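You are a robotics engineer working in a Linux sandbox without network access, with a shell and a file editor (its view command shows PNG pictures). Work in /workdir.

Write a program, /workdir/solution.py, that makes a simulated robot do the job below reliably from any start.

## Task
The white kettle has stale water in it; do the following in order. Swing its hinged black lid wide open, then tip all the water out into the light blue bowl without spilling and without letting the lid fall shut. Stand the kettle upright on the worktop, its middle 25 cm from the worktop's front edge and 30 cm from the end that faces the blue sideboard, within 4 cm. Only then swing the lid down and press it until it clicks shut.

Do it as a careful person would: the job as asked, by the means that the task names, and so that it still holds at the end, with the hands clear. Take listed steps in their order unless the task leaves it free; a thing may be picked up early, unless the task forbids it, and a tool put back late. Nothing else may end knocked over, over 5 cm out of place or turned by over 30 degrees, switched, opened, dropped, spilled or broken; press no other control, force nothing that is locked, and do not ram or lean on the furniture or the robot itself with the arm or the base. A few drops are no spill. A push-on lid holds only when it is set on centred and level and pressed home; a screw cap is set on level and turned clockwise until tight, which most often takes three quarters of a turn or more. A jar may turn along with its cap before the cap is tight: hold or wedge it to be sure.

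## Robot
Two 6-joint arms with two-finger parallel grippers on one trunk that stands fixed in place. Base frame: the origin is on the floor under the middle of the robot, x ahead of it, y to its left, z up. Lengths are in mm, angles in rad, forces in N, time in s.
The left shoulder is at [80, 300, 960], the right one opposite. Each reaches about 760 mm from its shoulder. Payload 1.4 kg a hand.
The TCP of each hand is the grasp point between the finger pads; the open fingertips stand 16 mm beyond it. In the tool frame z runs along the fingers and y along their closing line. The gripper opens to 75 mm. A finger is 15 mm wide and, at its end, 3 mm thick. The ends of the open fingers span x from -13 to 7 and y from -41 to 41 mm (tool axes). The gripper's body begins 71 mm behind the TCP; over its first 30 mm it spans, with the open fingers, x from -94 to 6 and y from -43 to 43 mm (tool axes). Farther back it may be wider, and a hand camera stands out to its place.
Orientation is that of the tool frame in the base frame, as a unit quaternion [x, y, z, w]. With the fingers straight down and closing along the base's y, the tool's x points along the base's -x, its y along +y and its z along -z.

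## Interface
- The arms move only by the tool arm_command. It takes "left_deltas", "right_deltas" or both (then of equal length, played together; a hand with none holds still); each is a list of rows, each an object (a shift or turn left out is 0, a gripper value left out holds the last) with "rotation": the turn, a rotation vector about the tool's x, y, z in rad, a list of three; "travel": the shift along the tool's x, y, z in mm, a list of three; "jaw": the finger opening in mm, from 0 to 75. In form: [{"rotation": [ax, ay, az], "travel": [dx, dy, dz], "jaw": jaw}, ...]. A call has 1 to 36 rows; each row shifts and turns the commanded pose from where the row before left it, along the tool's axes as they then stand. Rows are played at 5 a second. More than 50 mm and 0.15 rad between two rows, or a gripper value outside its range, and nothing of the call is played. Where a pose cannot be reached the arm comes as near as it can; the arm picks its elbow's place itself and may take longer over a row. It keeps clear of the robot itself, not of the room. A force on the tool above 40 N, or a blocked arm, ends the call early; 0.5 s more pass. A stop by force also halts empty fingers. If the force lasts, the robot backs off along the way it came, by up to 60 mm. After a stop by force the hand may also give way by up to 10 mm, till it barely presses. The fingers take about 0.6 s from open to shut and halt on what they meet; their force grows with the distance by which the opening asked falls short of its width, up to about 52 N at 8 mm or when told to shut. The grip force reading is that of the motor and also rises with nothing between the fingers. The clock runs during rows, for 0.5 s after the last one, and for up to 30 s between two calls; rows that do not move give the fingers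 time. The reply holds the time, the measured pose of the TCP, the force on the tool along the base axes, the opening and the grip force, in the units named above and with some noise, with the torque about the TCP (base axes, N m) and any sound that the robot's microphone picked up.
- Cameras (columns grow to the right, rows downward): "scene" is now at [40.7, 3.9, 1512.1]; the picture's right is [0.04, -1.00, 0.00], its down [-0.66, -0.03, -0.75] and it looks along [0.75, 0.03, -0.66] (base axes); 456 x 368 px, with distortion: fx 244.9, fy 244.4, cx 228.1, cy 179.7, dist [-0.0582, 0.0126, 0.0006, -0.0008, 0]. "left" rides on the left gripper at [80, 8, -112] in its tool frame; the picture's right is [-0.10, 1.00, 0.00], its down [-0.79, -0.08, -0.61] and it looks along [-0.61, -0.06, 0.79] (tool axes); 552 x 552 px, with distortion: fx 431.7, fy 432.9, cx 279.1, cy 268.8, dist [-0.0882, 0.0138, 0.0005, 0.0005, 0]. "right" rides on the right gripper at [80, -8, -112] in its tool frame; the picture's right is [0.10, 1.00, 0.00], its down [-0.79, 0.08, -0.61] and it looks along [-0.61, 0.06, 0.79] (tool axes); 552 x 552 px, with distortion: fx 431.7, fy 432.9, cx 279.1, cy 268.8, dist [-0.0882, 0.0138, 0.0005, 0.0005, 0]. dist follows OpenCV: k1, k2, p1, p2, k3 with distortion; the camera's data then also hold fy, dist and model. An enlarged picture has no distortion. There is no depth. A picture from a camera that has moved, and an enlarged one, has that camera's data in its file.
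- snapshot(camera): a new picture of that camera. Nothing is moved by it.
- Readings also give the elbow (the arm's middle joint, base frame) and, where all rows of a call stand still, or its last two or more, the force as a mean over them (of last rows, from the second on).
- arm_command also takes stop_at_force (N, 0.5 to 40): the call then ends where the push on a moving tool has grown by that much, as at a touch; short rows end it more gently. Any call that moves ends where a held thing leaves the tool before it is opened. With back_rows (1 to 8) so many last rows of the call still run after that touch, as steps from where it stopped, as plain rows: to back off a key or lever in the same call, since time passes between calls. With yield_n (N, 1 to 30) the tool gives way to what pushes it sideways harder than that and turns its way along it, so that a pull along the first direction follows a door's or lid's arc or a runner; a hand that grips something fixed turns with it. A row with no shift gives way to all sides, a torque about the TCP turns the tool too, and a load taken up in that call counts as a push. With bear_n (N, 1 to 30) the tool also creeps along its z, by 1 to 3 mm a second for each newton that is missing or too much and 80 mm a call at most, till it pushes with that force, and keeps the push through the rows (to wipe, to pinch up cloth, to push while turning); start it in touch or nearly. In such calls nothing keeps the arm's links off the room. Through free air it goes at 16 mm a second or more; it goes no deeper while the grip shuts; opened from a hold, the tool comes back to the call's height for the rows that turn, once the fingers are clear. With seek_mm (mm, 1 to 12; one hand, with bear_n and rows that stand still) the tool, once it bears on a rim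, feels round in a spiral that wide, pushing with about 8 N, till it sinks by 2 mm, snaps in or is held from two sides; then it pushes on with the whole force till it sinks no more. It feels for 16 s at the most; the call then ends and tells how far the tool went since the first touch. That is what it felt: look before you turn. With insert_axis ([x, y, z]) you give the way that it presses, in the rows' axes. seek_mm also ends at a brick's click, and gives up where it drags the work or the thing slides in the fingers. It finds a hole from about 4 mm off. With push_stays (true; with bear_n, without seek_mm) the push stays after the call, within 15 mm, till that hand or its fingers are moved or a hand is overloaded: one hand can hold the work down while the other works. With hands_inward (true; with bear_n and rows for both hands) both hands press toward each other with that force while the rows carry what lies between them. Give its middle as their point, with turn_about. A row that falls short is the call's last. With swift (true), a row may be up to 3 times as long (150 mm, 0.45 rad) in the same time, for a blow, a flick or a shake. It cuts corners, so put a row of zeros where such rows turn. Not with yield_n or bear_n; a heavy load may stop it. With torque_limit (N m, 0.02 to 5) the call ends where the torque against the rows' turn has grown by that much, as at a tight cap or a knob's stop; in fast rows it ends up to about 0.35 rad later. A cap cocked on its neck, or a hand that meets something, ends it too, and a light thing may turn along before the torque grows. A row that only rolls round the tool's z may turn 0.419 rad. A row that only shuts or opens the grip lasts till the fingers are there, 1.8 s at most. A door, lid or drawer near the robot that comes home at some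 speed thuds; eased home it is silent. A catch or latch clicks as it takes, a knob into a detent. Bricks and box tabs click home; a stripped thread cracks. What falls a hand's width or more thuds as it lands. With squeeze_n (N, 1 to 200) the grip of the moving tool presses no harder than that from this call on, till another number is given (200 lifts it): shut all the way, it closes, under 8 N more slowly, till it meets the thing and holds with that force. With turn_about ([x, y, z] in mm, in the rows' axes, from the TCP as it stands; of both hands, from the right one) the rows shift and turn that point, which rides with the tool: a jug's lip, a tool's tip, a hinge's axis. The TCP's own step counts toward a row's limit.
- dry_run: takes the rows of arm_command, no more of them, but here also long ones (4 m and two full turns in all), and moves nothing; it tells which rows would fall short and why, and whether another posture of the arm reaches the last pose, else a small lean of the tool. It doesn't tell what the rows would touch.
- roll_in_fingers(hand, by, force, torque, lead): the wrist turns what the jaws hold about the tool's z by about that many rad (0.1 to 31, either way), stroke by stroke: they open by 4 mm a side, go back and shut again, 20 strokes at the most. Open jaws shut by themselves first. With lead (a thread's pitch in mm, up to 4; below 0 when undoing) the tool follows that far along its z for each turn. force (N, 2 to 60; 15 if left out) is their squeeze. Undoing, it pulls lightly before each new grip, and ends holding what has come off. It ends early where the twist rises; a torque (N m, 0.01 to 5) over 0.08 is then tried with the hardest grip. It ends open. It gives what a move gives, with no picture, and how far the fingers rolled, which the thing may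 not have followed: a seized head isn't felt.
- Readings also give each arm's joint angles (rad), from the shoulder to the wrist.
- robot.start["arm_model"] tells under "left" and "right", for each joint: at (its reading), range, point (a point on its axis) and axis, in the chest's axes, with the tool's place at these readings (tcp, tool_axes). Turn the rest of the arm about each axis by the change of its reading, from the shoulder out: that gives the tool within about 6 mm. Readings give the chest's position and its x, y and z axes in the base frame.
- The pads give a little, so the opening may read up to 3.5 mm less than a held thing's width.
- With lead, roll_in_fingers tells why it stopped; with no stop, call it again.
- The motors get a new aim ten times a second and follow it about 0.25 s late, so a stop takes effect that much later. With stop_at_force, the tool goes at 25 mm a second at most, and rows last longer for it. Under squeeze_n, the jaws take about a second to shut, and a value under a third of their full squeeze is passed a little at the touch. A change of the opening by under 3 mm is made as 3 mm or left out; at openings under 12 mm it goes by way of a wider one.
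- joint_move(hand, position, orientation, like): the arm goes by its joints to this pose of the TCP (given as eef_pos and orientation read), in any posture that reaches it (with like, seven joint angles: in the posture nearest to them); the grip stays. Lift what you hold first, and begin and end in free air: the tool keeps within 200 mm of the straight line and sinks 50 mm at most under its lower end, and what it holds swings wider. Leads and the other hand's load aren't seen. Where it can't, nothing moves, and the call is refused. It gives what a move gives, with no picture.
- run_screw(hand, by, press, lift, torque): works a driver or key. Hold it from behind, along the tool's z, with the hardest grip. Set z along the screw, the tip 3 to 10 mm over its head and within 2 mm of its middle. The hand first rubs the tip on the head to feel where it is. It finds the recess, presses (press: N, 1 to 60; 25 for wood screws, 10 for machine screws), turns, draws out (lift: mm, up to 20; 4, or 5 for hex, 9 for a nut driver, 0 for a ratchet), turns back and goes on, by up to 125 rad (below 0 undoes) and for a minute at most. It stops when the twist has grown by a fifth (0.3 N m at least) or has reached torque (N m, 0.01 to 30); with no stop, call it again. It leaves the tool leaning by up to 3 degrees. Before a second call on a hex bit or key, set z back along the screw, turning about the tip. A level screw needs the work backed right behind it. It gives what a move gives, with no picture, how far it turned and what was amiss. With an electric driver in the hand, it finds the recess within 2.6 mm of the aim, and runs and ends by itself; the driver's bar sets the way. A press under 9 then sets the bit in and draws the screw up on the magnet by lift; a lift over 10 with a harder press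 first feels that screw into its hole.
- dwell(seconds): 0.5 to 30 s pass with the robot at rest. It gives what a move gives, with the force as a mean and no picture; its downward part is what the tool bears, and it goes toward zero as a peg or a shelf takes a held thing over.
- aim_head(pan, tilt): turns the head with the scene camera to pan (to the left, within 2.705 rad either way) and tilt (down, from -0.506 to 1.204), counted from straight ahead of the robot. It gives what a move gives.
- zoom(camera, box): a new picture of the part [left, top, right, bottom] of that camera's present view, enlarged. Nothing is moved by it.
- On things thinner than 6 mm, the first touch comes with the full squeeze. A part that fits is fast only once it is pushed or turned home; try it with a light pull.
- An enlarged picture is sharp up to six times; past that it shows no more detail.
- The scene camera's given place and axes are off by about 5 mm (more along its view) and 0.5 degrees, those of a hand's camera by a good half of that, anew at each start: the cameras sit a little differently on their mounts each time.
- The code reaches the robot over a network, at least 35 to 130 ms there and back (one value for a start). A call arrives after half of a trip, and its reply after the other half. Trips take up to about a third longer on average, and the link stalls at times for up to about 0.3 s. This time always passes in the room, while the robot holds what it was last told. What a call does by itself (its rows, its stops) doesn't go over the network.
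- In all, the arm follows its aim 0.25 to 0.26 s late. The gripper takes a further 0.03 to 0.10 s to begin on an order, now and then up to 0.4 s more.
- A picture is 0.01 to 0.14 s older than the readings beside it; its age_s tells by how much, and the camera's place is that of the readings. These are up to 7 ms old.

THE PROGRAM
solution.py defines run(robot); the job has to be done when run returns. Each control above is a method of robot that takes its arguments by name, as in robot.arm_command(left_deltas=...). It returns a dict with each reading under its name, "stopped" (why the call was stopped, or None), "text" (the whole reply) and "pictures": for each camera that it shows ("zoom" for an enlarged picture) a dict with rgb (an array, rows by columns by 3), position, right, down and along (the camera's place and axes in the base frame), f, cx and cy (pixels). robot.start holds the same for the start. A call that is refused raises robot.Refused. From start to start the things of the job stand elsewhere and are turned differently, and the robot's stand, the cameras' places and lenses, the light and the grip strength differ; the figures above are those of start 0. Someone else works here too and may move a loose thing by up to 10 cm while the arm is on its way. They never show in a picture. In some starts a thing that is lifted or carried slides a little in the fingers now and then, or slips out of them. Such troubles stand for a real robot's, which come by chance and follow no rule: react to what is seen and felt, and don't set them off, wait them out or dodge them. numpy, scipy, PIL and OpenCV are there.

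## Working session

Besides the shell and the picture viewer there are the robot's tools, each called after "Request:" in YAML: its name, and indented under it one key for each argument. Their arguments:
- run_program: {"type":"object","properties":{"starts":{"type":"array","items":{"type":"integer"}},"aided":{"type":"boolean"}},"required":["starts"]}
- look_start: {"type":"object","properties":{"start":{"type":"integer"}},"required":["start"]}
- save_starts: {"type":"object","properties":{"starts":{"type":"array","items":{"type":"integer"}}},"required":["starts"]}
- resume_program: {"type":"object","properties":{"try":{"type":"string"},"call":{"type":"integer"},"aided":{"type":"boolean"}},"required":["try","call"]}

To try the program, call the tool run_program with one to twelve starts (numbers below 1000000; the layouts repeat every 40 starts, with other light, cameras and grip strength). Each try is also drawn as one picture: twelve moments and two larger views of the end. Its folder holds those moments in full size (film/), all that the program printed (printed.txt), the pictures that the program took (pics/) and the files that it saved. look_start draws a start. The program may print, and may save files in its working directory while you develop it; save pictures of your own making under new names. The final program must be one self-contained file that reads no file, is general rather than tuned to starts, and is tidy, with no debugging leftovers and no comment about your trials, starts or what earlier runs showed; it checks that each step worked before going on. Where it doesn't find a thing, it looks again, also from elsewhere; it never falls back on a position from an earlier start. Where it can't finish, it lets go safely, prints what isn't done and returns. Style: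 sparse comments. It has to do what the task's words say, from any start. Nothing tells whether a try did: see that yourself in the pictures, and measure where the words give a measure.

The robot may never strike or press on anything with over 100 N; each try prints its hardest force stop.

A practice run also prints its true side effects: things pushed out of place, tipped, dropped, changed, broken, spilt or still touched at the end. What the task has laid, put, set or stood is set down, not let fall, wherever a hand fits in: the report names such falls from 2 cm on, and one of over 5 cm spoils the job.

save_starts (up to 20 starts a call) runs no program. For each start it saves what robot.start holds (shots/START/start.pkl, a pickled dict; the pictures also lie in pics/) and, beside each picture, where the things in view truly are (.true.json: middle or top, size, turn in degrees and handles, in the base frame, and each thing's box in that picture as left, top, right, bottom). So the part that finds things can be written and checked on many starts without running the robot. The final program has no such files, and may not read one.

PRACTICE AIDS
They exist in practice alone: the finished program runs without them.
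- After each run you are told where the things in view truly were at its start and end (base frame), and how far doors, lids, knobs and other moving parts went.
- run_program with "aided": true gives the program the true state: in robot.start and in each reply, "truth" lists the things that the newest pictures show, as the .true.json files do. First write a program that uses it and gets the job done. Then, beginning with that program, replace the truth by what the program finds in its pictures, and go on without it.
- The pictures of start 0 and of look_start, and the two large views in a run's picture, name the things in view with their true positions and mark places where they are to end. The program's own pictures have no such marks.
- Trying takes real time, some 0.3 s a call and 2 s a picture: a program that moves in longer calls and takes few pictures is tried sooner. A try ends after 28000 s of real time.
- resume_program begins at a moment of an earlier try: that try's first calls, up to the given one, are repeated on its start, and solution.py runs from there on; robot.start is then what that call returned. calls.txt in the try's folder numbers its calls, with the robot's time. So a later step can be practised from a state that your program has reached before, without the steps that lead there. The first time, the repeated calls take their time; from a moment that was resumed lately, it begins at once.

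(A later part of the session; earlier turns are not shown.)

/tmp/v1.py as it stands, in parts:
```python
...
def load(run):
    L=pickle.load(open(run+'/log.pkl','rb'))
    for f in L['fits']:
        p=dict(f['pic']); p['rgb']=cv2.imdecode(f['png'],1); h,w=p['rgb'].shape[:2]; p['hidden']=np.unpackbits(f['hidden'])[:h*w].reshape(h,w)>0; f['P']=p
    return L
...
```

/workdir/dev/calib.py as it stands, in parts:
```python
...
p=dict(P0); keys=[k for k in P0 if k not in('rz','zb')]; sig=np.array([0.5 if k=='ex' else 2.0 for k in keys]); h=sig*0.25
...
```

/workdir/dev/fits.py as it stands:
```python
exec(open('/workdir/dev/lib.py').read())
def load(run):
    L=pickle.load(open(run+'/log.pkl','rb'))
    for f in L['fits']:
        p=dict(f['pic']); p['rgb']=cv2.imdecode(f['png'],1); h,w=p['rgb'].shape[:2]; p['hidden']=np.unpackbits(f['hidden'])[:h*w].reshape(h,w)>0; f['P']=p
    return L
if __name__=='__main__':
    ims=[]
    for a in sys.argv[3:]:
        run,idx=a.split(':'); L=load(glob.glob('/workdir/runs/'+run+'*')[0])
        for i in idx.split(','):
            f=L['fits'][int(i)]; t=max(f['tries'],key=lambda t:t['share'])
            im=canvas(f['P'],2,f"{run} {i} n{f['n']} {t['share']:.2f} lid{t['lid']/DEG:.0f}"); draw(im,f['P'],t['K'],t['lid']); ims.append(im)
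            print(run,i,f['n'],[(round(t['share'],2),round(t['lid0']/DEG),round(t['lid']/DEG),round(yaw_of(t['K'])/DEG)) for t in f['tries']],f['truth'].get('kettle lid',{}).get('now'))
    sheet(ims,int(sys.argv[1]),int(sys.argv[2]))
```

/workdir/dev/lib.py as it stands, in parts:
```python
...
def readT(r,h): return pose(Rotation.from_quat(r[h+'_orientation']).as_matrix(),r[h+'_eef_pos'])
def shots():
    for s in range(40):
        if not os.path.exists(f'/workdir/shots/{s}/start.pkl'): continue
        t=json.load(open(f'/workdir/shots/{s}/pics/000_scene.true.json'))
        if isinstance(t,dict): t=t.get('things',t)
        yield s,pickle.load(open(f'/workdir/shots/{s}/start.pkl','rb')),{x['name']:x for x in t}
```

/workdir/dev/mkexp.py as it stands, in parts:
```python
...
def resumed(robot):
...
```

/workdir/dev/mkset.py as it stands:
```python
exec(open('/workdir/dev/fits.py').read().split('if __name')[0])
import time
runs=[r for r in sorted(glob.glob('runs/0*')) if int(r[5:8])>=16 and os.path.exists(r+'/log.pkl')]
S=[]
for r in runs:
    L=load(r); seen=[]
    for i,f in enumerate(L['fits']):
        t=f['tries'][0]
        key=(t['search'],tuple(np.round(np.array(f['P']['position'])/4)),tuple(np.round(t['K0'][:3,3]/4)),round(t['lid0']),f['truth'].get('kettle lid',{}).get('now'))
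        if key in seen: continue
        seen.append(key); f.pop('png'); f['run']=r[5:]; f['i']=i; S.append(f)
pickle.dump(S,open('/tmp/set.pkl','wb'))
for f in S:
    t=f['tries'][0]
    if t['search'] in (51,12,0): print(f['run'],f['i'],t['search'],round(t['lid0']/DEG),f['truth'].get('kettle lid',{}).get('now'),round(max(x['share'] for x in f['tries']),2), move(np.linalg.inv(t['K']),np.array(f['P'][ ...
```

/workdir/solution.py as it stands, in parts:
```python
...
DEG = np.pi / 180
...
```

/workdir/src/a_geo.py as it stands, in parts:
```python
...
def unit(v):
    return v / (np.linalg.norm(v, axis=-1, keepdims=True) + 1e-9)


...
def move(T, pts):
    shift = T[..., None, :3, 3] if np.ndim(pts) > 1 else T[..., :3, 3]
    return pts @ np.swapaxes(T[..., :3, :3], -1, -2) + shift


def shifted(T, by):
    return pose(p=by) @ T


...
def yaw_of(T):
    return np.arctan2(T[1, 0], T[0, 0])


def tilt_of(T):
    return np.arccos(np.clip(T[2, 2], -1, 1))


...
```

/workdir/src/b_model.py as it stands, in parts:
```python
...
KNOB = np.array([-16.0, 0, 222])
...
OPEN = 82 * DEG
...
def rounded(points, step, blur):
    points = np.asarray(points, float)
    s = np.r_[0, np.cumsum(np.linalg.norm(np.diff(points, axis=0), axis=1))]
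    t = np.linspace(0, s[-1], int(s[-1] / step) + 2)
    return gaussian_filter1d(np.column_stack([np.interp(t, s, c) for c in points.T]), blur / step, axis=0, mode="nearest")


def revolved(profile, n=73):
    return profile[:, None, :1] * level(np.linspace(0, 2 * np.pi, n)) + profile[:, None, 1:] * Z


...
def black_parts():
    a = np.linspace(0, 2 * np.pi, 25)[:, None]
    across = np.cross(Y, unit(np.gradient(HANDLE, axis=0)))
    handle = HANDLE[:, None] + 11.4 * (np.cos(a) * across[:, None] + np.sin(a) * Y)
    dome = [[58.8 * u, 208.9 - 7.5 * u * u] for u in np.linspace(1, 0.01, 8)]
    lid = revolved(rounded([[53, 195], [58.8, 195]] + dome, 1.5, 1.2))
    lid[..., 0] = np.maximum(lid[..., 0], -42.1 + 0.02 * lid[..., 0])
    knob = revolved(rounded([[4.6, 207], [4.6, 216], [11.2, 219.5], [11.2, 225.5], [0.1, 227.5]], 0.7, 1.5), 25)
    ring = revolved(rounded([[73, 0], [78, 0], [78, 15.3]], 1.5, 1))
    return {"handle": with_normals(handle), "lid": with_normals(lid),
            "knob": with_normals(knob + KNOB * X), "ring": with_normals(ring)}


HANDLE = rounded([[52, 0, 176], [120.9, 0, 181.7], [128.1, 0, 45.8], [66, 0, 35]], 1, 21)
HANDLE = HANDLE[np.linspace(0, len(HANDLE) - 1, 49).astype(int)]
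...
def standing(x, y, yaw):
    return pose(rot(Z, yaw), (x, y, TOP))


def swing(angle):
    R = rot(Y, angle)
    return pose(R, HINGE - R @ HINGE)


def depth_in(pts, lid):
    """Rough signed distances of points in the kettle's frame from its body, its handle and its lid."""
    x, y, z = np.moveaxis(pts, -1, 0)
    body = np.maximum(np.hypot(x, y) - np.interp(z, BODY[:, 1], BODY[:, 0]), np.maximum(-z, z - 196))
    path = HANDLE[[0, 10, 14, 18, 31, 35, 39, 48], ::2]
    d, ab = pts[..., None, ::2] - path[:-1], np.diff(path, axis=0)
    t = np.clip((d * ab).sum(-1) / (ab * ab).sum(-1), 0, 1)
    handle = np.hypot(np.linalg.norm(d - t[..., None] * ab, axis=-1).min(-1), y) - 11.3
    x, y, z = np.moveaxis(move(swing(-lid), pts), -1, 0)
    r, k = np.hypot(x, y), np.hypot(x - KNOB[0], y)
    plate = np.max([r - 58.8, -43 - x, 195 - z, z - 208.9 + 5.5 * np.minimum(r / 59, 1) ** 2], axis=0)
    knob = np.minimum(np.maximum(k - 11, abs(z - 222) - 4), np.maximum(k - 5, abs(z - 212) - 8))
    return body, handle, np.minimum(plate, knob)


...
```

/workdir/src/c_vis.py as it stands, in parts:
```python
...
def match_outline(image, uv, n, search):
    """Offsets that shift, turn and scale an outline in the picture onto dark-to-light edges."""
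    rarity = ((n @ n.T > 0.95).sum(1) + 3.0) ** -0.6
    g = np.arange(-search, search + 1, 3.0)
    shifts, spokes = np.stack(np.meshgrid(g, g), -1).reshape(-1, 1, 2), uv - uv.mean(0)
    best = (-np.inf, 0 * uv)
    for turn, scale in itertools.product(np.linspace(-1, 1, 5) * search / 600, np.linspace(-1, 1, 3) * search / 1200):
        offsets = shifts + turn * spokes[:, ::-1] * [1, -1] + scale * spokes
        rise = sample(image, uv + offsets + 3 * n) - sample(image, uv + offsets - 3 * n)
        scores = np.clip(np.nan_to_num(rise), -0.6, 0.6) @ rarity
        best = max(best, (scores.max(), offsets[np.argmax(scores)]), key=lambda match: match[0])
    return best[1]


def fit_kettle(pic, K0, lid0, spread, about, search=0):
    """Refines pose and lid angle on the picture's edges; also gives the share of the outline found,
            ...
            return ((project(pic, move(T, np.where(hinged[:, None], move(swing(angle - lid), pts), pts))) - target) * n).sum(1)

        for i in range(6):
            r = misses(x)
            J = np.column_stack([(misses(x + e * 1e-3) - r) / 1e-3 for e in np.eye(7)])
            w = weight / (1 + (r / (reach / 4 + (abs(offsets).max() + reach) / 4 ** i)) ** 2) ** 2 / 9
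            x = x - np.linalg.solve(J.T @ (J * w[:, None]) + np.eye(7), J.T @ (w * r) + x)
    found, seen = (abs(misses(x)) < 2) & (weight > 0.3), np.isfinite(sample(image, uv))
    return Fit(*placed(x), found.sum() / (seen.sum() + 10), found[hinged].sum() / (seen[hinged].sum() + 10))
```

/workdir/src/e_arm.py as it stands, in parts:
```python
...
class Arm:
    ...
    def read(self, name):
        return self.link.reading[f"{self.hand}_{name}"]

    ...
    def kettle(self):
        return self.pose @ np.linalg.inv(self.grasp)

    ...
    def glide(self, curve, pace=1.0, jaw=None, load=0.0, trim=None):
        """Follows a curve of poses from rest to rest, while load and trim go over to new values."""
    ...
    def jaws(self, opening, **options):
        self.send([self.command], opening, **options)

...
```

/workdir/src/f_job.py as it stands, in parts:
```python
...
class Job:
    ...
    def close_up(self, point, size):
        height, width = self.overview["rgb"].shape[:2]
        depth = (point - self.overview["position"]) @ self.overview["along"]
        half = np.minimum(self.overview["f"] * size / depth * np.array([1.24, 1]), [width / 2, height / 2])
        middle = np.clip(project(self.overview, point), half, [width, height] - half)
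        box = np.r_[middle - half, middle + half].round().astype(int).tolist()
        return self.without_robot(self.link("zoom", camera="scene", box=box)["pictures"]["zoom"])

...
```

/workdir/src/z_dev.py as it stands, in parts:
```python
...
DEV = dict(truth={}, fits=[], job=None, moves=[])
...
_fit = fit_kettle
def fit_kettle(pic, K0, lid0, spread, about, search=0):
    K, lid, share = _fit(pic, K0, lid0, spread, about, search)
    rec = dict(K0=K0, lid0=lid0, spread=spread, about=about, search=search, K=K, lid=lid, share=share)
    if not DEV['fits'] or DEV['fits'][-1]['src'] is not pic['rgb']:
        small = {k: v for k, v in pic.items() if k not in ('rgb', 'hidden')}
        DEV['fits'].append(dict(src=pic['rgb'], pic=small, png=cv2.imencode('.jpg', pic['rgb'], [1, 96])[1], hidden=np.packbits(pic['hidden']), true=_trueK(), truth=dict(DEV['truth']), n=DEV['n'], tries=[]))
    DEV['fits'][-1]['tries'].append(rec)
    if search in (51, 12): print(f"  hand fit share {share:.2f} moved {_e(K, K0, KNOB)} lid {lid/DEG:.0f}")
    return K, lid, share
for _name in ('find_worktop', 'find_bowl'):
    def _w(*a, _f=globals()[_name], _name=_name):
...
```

View /workdir/view/a.png

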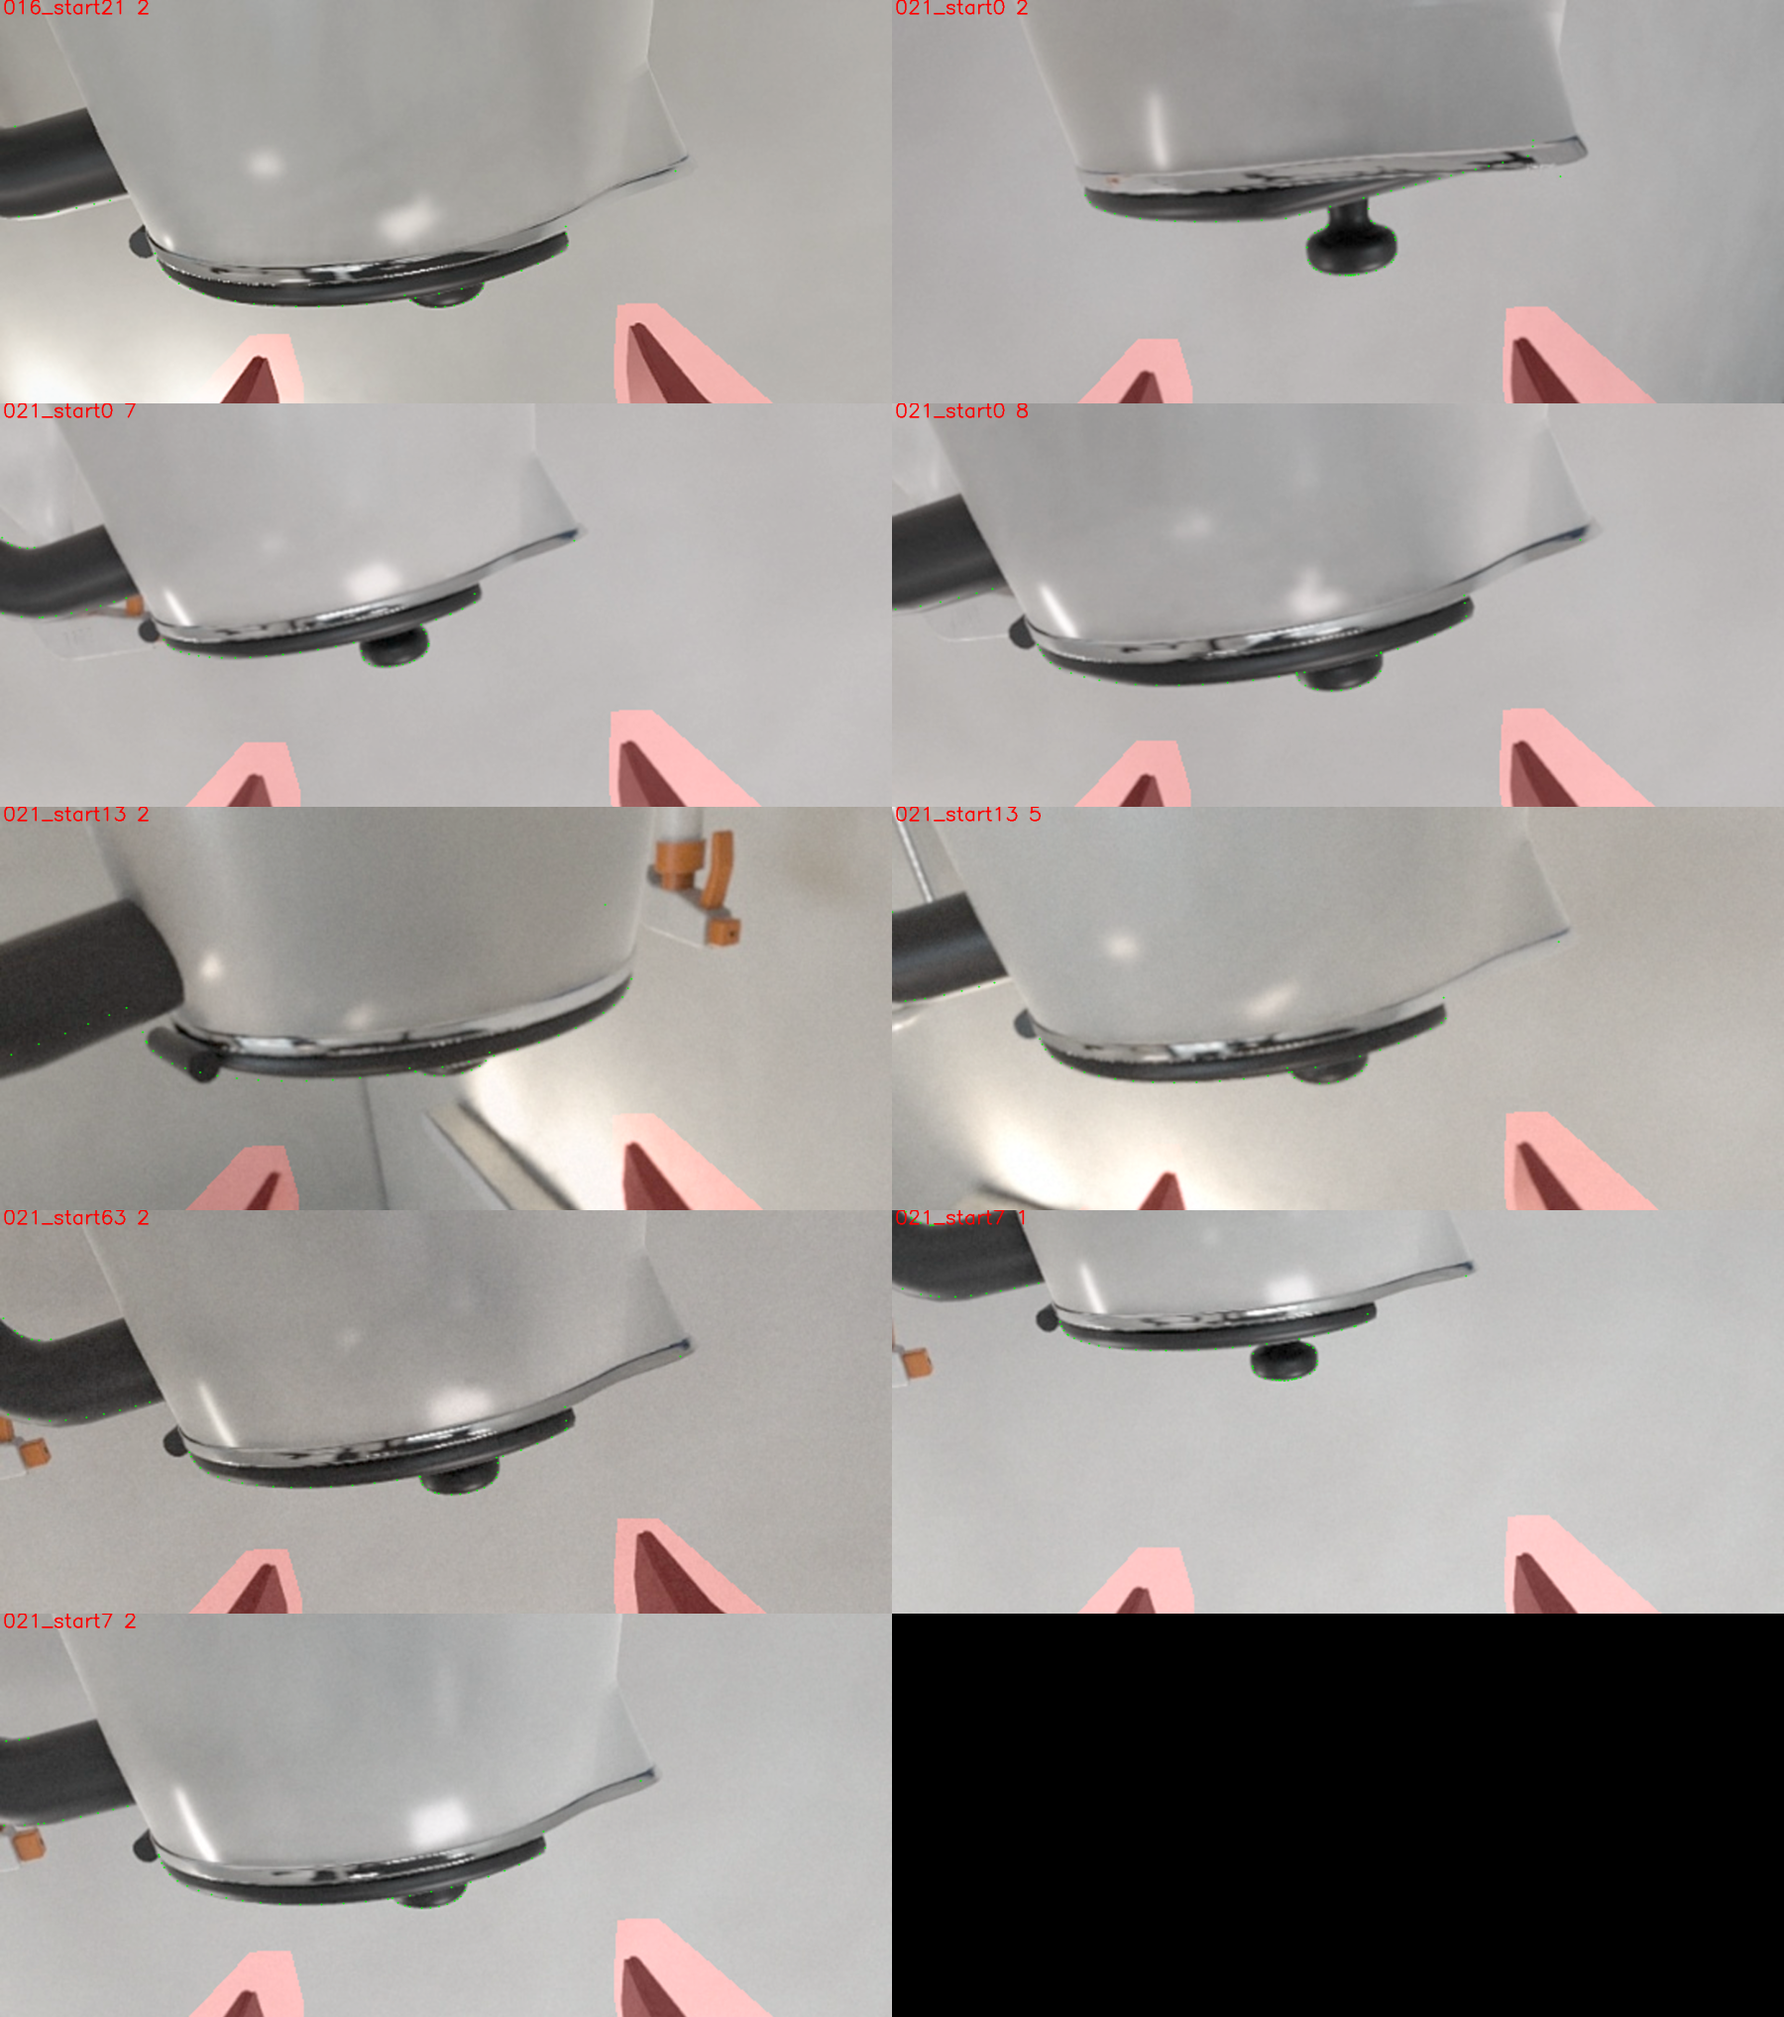

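```bash
cd /workdir
python3 - <<'E'
s=open('/workdir/src/b_model.py').read()
s=s.replace('''    handle = HANDLE[:, None] + 11.4 *''','''    handle = HANDLE[:, None] + 11.3 *''')
s=s.replace('''    dome = [[58.8 * u, 208.9 - 7.5 * u * u] for u in np.linspace(1, 0.01, 8)]
    lid = revolved(rounded([[53, 195], [58.8, 195]] + dome, 1.5, 1.2))
    lid[..., 0] = np.maximum(lid[..., 0], -42.1 + 0.02 * lid[..., 0])
    knob = revolved(rounded([[4.6, 207], [4.6, 216], [11.2, 219.5], [11.2, 225.5], [0.1, 227.5]], 0.7, 1.5), 25)
    ring = revolved(rounded([[73, 0], [78, 0], [78, 15.3]], 1.5, 1))
''','''    dome = [[58.5 * u, 208.5 - 7 * u * u] for u in np.linspace(1, 0.01, 8)]
    lid = revolved(rounded([[53, 195], [58.5, 195]] + dome, 1.5, 1.2))
    lid[..., :2] /= np.maximum(-np.cos(np.linspace(0, 2 * np.pi, 73)) * 58.5 / 44.7, 1)[:, None]  # flat at the spout
    knob = revolved(rounded([[5.2, 207], [5.2, 215.7], [11.9, 218.6], [11.9, 225.2], [0.1, 229.3]], 0.7, 1.5), 25)
    ring = revolved(rounded([[73, 0], [78.2, 0], [78.2, 15.3]], 1.5, 1))
''')
s=s.replace("rounded([[52, 0, 176], [120.9, 0, 181.7], [128.1, 0, 45.8], [66, 0, 35]], 1, 21)","rounded([[52, 0, 176.6], [118.9, 0, 184.3], [129.4, 0, 47.7], [66, 0, 34.5]], 0.25, 21.3)")
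s=s.replace('''    plate = np.max([r - 58.8, -43 - x, 195 - z, z - 208.9 + 5.5 * np.minimum(r / 59, 1) ** 2], axis=0)
''','''    u = np.maximum(r / 58.5, -x / 44.7)
    plate = np.max([50 * (u - 1), 195 - z, z - 208.5 + 7 * np.minimum(u, 1) ** 2], axis=0)
''')
open('/workdir/src/b_model.py','w').write(s)
s=open('/workdir/src/z_dev.py').read()
s=s.replace("    K, lid, share = _fit(pic, K0, lid0, spread, about, search)\n","    F = _fit(pic, K0, lid0, spread, about, search); K, lid, share = F[:3]\n").replace("lid=lid, share=share)","lid=lid, share=share, lid_share=F[3])").replace("    return K, lid, share\n","    return F\n")
open('/workdir/src/z_dev.py','w').write(s)
E
cat > dev/exp16.py <<'E'
def run(robot):
    job=resumed(robot); arm=job.arms['left']; T0=arm.aim
    K=standing(652,66,-119*DEG); K=shifted(K,T0[:3,3]-move(K,KNOB)); grasp=np.linalg.inv(K)@T0; a=0
    def lid():
        job.close_up(np.array([640,60,1150.]),200); return DEV['truth']['kettle lid']['now']
    for to in (85,80,76,68,55,35,15):
        arm.glide(lambda u: K@swing((a+(to-a)*u)*DEG)@grasp,pace=0.6); a=to
        h=lid(); arm.jaws(45); x=lid(); time.sleep(6); y=lid(); print('to',to,'held',h,'released',x,'later',y)
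        if abs(y-h)>8: break
        arm.jaws(0,squeeze_n=25)
E
python3 dev/mkexp.py runs/021_start13 32 dev/exp16.py
python3 - <<'E'
exec(open('/workdir/dev/lib.py').read())
for h in ('left','right'):
    A=[]
    for s,st,t in shots():
        T=readT(st,h); p=st['pictures'][h]; A.append(np.r_[move(np.linalg.inv(T),np.array(p['position'])),np.array(p['along'])@T[:3,:3]])
    print(h,np.mean(A,0),np.std(A,0))
print(HANDLE[20:30])
E
```

```text
left [  79.858    7.815 -112.294   -0.609   -0.06     0.791] [0.317 0.422 0.196 0.001 0.001 0.001]
right [  80.167   -7.934 -111.039   -0.609    0.06     0.791] [0.569 0.641 0.155 0.001 0.001 0.001]
[[122.191   0.    139.68 ]
 [122.701   0.    134.033]
 [123.154   0.    128.592]
 [123.61    0.    122.881]
 [124.035   0.    117.409]
 [124.455   0.    111.935]
 [124.884   0.    106.215]
 [125.28    0.    100.753]
 [125.665   0.     95.065]
 [125.981   0.     89.664]]
```

Request:
resume_program:
  try: "021_start13"
  call: 32
  aided: true

```text
start 13: the program ran to its end; ended at 118 s after 25 calls; force stops 0; side effects: none; picture: runs/024_start13/film.png
truly, at the start (base frame, mm): kettle lid middle [632.0, 70.0, 1109.0], turned to -0.0 degrees (shut 0.0, open 82.0); kettle middle [605.0, 79.0, 1008.0], turned 162.0 degrees; bowl middle [721.0, -295.0, 951.0], turned 62.0 degrees; left sink counter worktop top [738.0, -27.0, 910.0], turned -90.0 degrees; kettle switch middle [612.0, 178.0, 932.0], turned to -0.0 degrees (shut 0.0, open 14.0)
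truly, at the end (base frame, mm): kettle middle [635.0, 42.0, 1008.0], turned -121.0 degrees; bowl middle [721.0, -295.0, 951.0], turned 62.0 degrees; left sink counter worktop top [738.0, -27.0, 910.0], turned -90.0 degrees; kettle switch middle [540.0, 72.0, 932.0], turned to 0.0 degrees (shut 0.0, open 14.0); spray bottle trigger middle [908.0, -142.0, 1135.0], turned to -0.0 degrees (shut 0.0, open 20.0); lid middle [878.0, 160.0, 998.0], turned -90.0 degrees; biscuit tin middle [878.0, 160.0, 952.0], turned -90.0 degrees; spray bottle middle [908.0, -178.0, 1045.0], turned -90.0 degrees
truly, parts that move: kettle lid turns from 0 (shut) to 82 (open) degrees: -0 at the start, -0 to 82 on the way, -0 at the end; kettle switch turns from 0 (shut) to 14 (open) degrees: -0 at the start, -0 to -0 on the way, 0 at the end; spray bottle trigger turns from 0 (shut) to 20 (open) degrees: -0 at the start, -0 to -0 on the way, -0 at the end
   #34 t73 l 23r p[ 643   49 1177] e[ 3 -4 -2][-1  1 -1] ld0.00 lag2 F[-1  1 -2] w21.0
   #35 t78 l 23r p[ 614    2 1186] e[ 1 -3 -2][-1  1  0] ld0.00 lag1 F[1 0 1] w20.8
   #37 t79 l 1r p[ 614    1 1187] e[ 1 -3 -1][0 1 0] ld0.00 lag2 F[ 3 -1  1] w44.8
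to 85 held 78.5 released 82.0 later 82.0
   #40 t87 l 1r p[ 614    2 1186] e[ 1 -2 -3][0 1 0] ld0.00 lag1 F[ 2 -1  2] w22.8
   #41 t89 l 4r p[ 617    7 1186] e[ 1 -3 -4][1 0 0] ld0.00 lag1 F[2 0 2] w22.8
   #43 t90 l 1r p[ 617    6 1185] e[ 0 -4 -4][0 0 0] ld0.00 lag2 F[-6  4 -3] w44.8
to 80 held 78.2 released 82.0 later 82.0
   #46 t98 l 1r p[ 617    8 1185] e[ 1 -3 -4][0 0 0] ld0.00 lag2 F[-1  0 -1] w22.8
   #47 t100 l 4r p[ 620   12 1185] e[ 1 -3 -4][1 0 0] ld0.00 lag2 F[-2  1  0] w22.8
   #49 t101 l 1r p[ 620   12 1186] e[ 1 -3 -4][1 0 0] ld0.00 lag2 F[ 1 -1  0] w44.8
to 76 held 78.5 released 81.9 later 81.9
   #52 t109 l 1r p[ 620   12 1184] e[ 1 -3 -6][0 1 0] ld0.00 lag3 F[0 0 0] w22.8
   #53 t111 l 4r p[ 625   21 1184] e[ 1 -4 -6][0 0 0] ld0.00 lag4 F[ 2 -1 -1] w22.8
   #55 t112 l 1r p[ 626   21 1184] e[ 1 -4 -6][0 0 0] ld0.00 lag4 F[-2 -1 -1] w44.8 heard: click
to 68 held 73.8 released -0.0 later -0.0
```

```bash
cd /workdir
sed -i 's/np.linspace(-1, 1, 3) \* search \/ 1200/np.linspace(-1, 1, 5) * search \/ 600/' src/c_vis.py
cat > /tmp/h4.py <<'E'
exec(open('/workdir/dev/lib.py').read())
S=pickle.load(open('/tmp/set.pkl','rb')); prev=None; kn=lambda F: move(F.kettle@swing(F.lid),KNOB)
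for f in S:
    t=f['tries'][0]
    if t['search'] not in (51,12): continue
    tl=f['truth']['kettle lid']['now']
    if abs(t['lid0']/DEG-tl)>20: continue
    first=t['search']==51
    if not first and (prev is None or prev[0]!=(f['run'],f['i']-1)): continue
    K0=t['K0'] if first else prev[1]; lid=round(tl)*DEG; t0=time.time()
    sp=[20]*3+[0.07]*3+[0.003] if first else [10]*3+[0.04]*3+[0.003]
    ray=unit(move(K0,KNOB)-f['P']['position'])
    Fs=[fit_kettle(f['P'],shifted(K0,ray*d),lid,sp,move(K0,KNOB),51 if first else 18) for d in ((0,-14,14) if first else (0,-6,6))]
    F=max(Fs,key=lambda F:F.share); prev=((f['run'],f['i']),F.kettle)
    print(f['run'],f['i'],t['search'],np.round([x.share for x in Fs],2),'ray',np.round([(kn(x)-kn(F))@ray for x in Fs],1),'knob',move(F.kettle,KNOB).round(),'tilt',round(tilt_of(F.kettle)/DEG,1),'yaw',round((yaw_of(F.kettle)-yaw_of(f['true']))/DEG,1),f'{time.time()-t0:.1f}s')
E
python3 /tmp/h4.py
cat > /tmp/h5.py <<'E'
exec(open('/workdir/dev/lib.py').read())
S=pickle.load(open('/tmp/set.pkl','rb'))
for f in S:
    t=f['tries'][0]
    if t['search'] not in (0,15): continue
    tl=f['truth']['kettle lid']['now']; K=max(f['tries'],key=lambda t:t['share'])['K']
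    if t['search']==0: Fs=[fit_kettle(f['P'],K,l,[15,15,2,0.005,0.005,0.2,0.01],K[:3,3]) for l in (0,OPEN)]
    else: Fs=[fit_kettle(f['P'],f['true'],l,t['spread'],t['about'],15) for l in (0,OPEN)]
    print(f['run'],f['i'],t['search'],'true',tl,'tilt',round(tilt_of(f['true'])/DEG),' shut %.2f %.2f  open %.2f %.2f'%(Fs[0].share,Fs[0].lid_share,Fs[1].share,Fs[1].lid_share))
E
python3 /tmp/h5.py
```

```text
016_start21 1 51 [0.85 0.85 0.84] ray [ 0.  -2.6  1. ] knob [ 580.  117. 1122.] tilt 2.9 yaw -0.9 1.9s
016_start21 2 12 [0.77 0.75 0.74] ray [ 0.  -0.7  1.9] knob [ 578.  117. 1124.] tilt 2.8 yaw -1.3 0.6s
016_start21 4 51 [0.7  0.69 0.71] ray [-1.3 -2.3  0. ] knob [ 580.  118. 1115.] tilt 0.5 yaw 0.7 2.9s
016_start21 5 12 [0.79 0.79 0.77] ray [ 0.  -0.8  0.9] knob [ 580.  114. 1115.] tilt 0.9 yaw 0.4 0.8s
016_start21 22 51 [0.74 0.74 0.69] ray [ 0.  -1.1  1.9] knob [ 684.  129. 1124.] tilt 3.2 yaw 1.4 1.7s
016_start21 23 12 [0.66 0.63 0.6 ] ray [ 0.  -5.8  2.9] knob [ 684.  130. 1126.] tilt 3.5 yaw 1.2 0.5s
016_start21 25 51 [0.74 0.71 0.72] ray [ 0.  -1.8  1.8] knob [ 684.  131. 1123.] tilt 3.2 yaw 1.4 1.4s
016_start21 26 12 [0.63 0.56 0.63] ray [ 0.  -4.6  1.6] knob [ 684.  132. 1126.] tilt 3.2 yaw 1.2 0.5s
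016_start21 28 51 [0.81 0.78 0.78] ray [ 0.  -2.   2.7] knob [ 682.  130. 1122.] tilt 3.3 yaw 0.0 1.4s
016_start21 29 12 [0.76 0.72 0.67] ray [ 0.  -3.1  1.1] knob [ 684.  131. 1125.] tilt 3.5 yaw -0.2 0.6s
016_start21 31 51 [0.8  0.79 0.79] ray [ 0.  -2.3  1.6] knob [ 685.  130. 1122.] tilt 3.1 yaw 0.3 1.5s
016_start21 37 51 [0.81 0.82 0.81] ray [1.6 0.  3. ] knob [ 682.  132. 1121.] tilt 3.2 yaw -0.2 2.0s
016_start21 38 12 [0.72 0.65 0.7 ] ray [ 0.  -2.7  1.6] knob [ 684.  133. 1124.] tilt 3.5 yaw -0.4 0.8s
016_start21 43 51 [0.8  0.8  0.79] ray [ 0.  -3.1  2. ] knob [ 685.  133. 1122.] tilt 3.1 yaw 0.3 1.5s
021_start0 1 51 [0.84 0.84 0.84] ray [ 0.  -0.8  3. ] knob [ 572.  277. 1135.] tilt 3.9 yaw -1.5 1.2s
021_start0 2 12 [0.81 0.82 0.81] ray [1.  0.  1.7] knob [ 570.  280. 1138.] tilt 3.4 yaw -1.3 0.5s
021_start0 4 51 [0.87 0.77 0.88] ray [-3.4 -8.8  0. ] knob [ 571.  279. 1147.] tilt 1.9 yaw -1.5 1.4s
021_start0 5 12 [0.78 0.77 0.78] ray [ 0.  -0.9  0.7] knob [ 571.  281. 1147.] tilt 1.7 yaw -1.7 0.7s
021_start0 7 51 [0.72 0.75 0.76] ray [-1.1 -1.8  0. ] knob [ 586.  249. 1154.] tilt 2.0 yaw -0.7 1.9s
021_start0 8 12 [0.72 0.7  0.69] ray [ 0.  -1.1  4.5] knob [ 584.  252. 1151.] tilt 2.1 yaw -0.9 0.5s
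021_start0 10 51 [0.74 0.75 0.76] ray [-0.9 -1.5  0. ] knob [ 586.  249. 1154.] tilt 1.9 yaw -0.8 1.4s
021_start0 11 12 [0.73 0.69 0.71] ray [ 0.  -1.2  3.2] knob [ 585.  254. 1151.] tilt 2.2 yaw -1.2 0.5s
021_start0 13 51 [0.76 0.75 0.77] ray [-1.2 -1.8  0. ] knob [ 586.  249. 1153.] tilt 2.1 yaw -0.8 1.5s
021_start0 14 12 [0.74 0.72 0.67] ray [ 0.  -1.6  3.7] knob [ 585.  252. 1151.] tilt 2.2 yaw -1.2 0.6s
021_start0 16 51 [0.75 0.73 0.74] ray [ 0.  -0.9  0.8] knob [ 586.  249. 1153.] tilt 2.0 yaw -0.7 1.5s
021_start0 17 12 [0.71 0.67 0.64] ray [ 0.  -1.6  3. ] knob [ 586.  251. 1151.] tilt 2.0 yaw -0.9 0.5s
021_start0 22 51 [0.73 0.74 0.75] ray [-0.6 -1.4  0. ] knob [ 586.  247. 1154.] tilt 2.0 yaw -0.9 1.5s
021_start13 1 51 [0.69 0.69 0.71] ray [ -1.4 -15.5   0. ] knob [ 660.   52. 1133.] tilt 1.1 yaw -0.3 1.3s
021_start13 2 12 [0.63 0.63 0.66] ray [-0.2 -0.6  0. ] knob [ 659.   55. 1133.] tilt 1.4 yaw -0.7 0.5s
021_start13 4 51 [0.85 0.84 0.84] ray [ 0.  -1.4  1.1] knob [ 665.   77. 1135.] tilt 0.7 yaw -0.3 1.4s
021_start13 5 12 [0.78 0.78 0.78] ray [ 0.  -0.9  0.5] knob [ 664.   75. 1136.] tilt 0.8 yaw -0.7 0.5s
021_start13 7 51 [0.72 0.71 0.72] ray [-0.9 -2.1  0. ] knob [ 654.   81. 1138.] tilt 2.3 yaw -1.6 2.0s
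021_start13 8 12 [0.75 0.76 0.76] ray [0.9 0.  1.9] knob [ 653.   80. 1136.] tilt 2.2 yaw -1.7 0.6s
021_start63 1 51 [0.68 0.66 0.75] ray [ -8.1 -12.5   0. ] knob [ 549.  196. 1134.] tilt 4.8 yaw -0.3 1.4s
021_start63 2 12 [0.68 0.71 0.7 ] ray [0.8 0.  2.4] knob [ 546.  198. 1133.] tilt 4.6 yaw -0.7 0.5s
021_start7 1 51 [0.75 0.78 0.75] ray [2.5 0.  3.3] knob [ 594.  239. 1116.] tilt 4.2 yaw -0.2 1.5s
021_start7 2 12 [0.68 0.59 0.66] ray [ 0.  -3.8  2.9] knob [ 594.  241. 1119.] tilt 4.4 yaw -0.9 0.7s
022_start13 1 51 [0.81 0.79 0.8 ] ray [ 0.  -0.3  0.3] knob [ 654.   85. 1140.] tilt 3.3 yaw -1.1 3.3s
022_start13 2 12 [0.79 0.79 0.8 ] ray [-0.4 -0.5  0. ] knob [ 656.   82. 1140.] tilt 3.6 yaw -1.8 0.6s
016_start21 0 0 true -0.0 tilt 0  shut 0.85 0.68  open 0.62 0.04
016_start21 3 0 true 82.0 tilt 0  shut 0.71 0.31  open 0.83 0.62
016_start21 6 15 true 81.8 tilt 2  shut 0.50 0.30  open 0.73 0.69
016_start21 7 15 true 81.8 tilt 2  shut 0.51 0.34  open 0.71 0.65
016_start21 8 15 true 81.8 tilt 1  shut 0.48 0.33  open 0.72 0.69
016_start21 9 15 true 81.5 tilt 20  shut 0.58 0.35  open 0.73 0.64
016_start21 10 15 true 81.1 tilt 43  shut 0.67 0.51  open 0.75 0.64
016_start21 11 15 true 80.9 tilt 60  shut 0.48 0.26  open 0.84 0.81
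016_start21 12 15 true 80.8 tilt 72  shut 0.48 0.26  open 0.86 0.81
016_start21 13 15 true 80.7 tilt 82  shut 0.32 0.19  open 0.81 0.77
016_start21 14 15 true 0.1 tilt 90  shut 0.65 0.63  open 0.49 0.00
016_start21 15 15 true 0.1 tilt 97  shut 0.60 0.58  open 0.48 0.00
016_start21 16 15 true 0.2 tilt 101  shut 0.56 0.72  open 0.24 0.00
016_start21 17 15 true 0.3 tilt 107  shut 0.62 0.71  open 0.42 0.00
016_start21 18 15 true -0.0 tilt 23  shut 0.61 0.41  open 0.47 0.06
016_start21 19 15 true -0.0 tilt 1  shut 0.73 0.65  open 0.41 0.12
016_start21 20 15 true -0.0 tilt 1  shut 0.68 0.55  open 0.40 0.11
016_start21 21 0 true -0.0 tilt 0  shut 0.84 0.68  open 0.56 0.00
016_start21 36 0 true -0.0 tilt 0  shut 0.83 0.66  open 0.58 0.02
021_start0 0 0 true -0.0 tilt 0  shut 0.60 0.44  open 0.38 0.00
021_start0 3 0 true -0.0 tilt 0  shut 0.78 0.55  open 0.58 0.04
021_start0 6 0 true -0.0 tilt 0  shut 0.80 0.59  open 0.59 0.03
021_start13 0 0 true -0.0 tilt 0  shut 0.79 0.55  open 0.60 0.05
021_start13 3 0 true -0.0 tilt 0  shut 0.81 0.59  open 0.61 0.03
021_start13 6 0 true 81.9 tilt 0  shut 0.72 0.36  open 0.80 0.57
021_start13 9 15 true 81.8 tilt 19  shut 0.46 0.25  open 0.74 0.67
021_start13 10 15 true 81.6 tilt 16  shut 0.39 0.19  open 0.74 0.69
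021_start13 11 15 true 81.3 tilt 35  shut 0.47 0.18  open 0.76 0.77
021_start13 12 15 true 81.2 tilt 42  shut 0.47 0.23  open 0.60 0.56
021_start13 13 15 true 81.0 tilt 58  shut 0.56 0.40  open 0.66 0.53
021_start13 14 15 true 81.1 tilt 64  shut 0.45 0.35  open 0.70 0.69
021_start13 15 15 true 81.1 tilt 63  shut 0.41 0.27  open 0.71 0.70
021_start13 16 15 true 81.1 tilt 42  shut 0.56 0.40  open 0.64 0.58
021_start63 0 0 true -0.0 tilt 0  shut 0.79 0.59  open 0.49 0.03
021_start63 3 0 true 82.0 tilt 0  shut 0.72 0.41  open 0.67 0.40
021_start7 0 0 true -0.0 tilt 0  shut 0.81 0.64  open 0.50 0.01
021_start7 3 0 true 82.0 tilt 0  shut 0.63 0.16  open 0.67 0.41
022_start13 0 0 true 81.9 tilt 0  shut 0.72 0.36  open 0.81 0.59
022_start13 3 15 true 81.8 tilt 9  shut 0.51 0.32  open 0.74 0.69
022_start13 4 15 true 81.8 tilt 7  shut 0.44 0.23  open 0.77 0.73
022_start13 5 15 true 81.7 tilt 8  shut 0.49 0.25  open 0.78 0.70
022_start13 6 15 true 81.5 tilt 19  shut 0.55 0.13  open 0.84 0.86
022_start13 7 15 true 81.1 tilt 46  shut 0.60 0.44  open 0.75 0.71
022_start13 8 15 true 81.0 tilt 66  shut 0.36 0.28  open 0.67 0.74
022_start13 9 15 true 81.1 tilt 65  shut 0.36 0.31  open 0.71 0.73
022_start13 10 15 true 81.3 tilt 65  shut 0.42 0.31  open 0.70 0.73
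022_start13 11 15 true 81.2 tilt 73  shut 0.46 0.22  open 0.76 0.72
```

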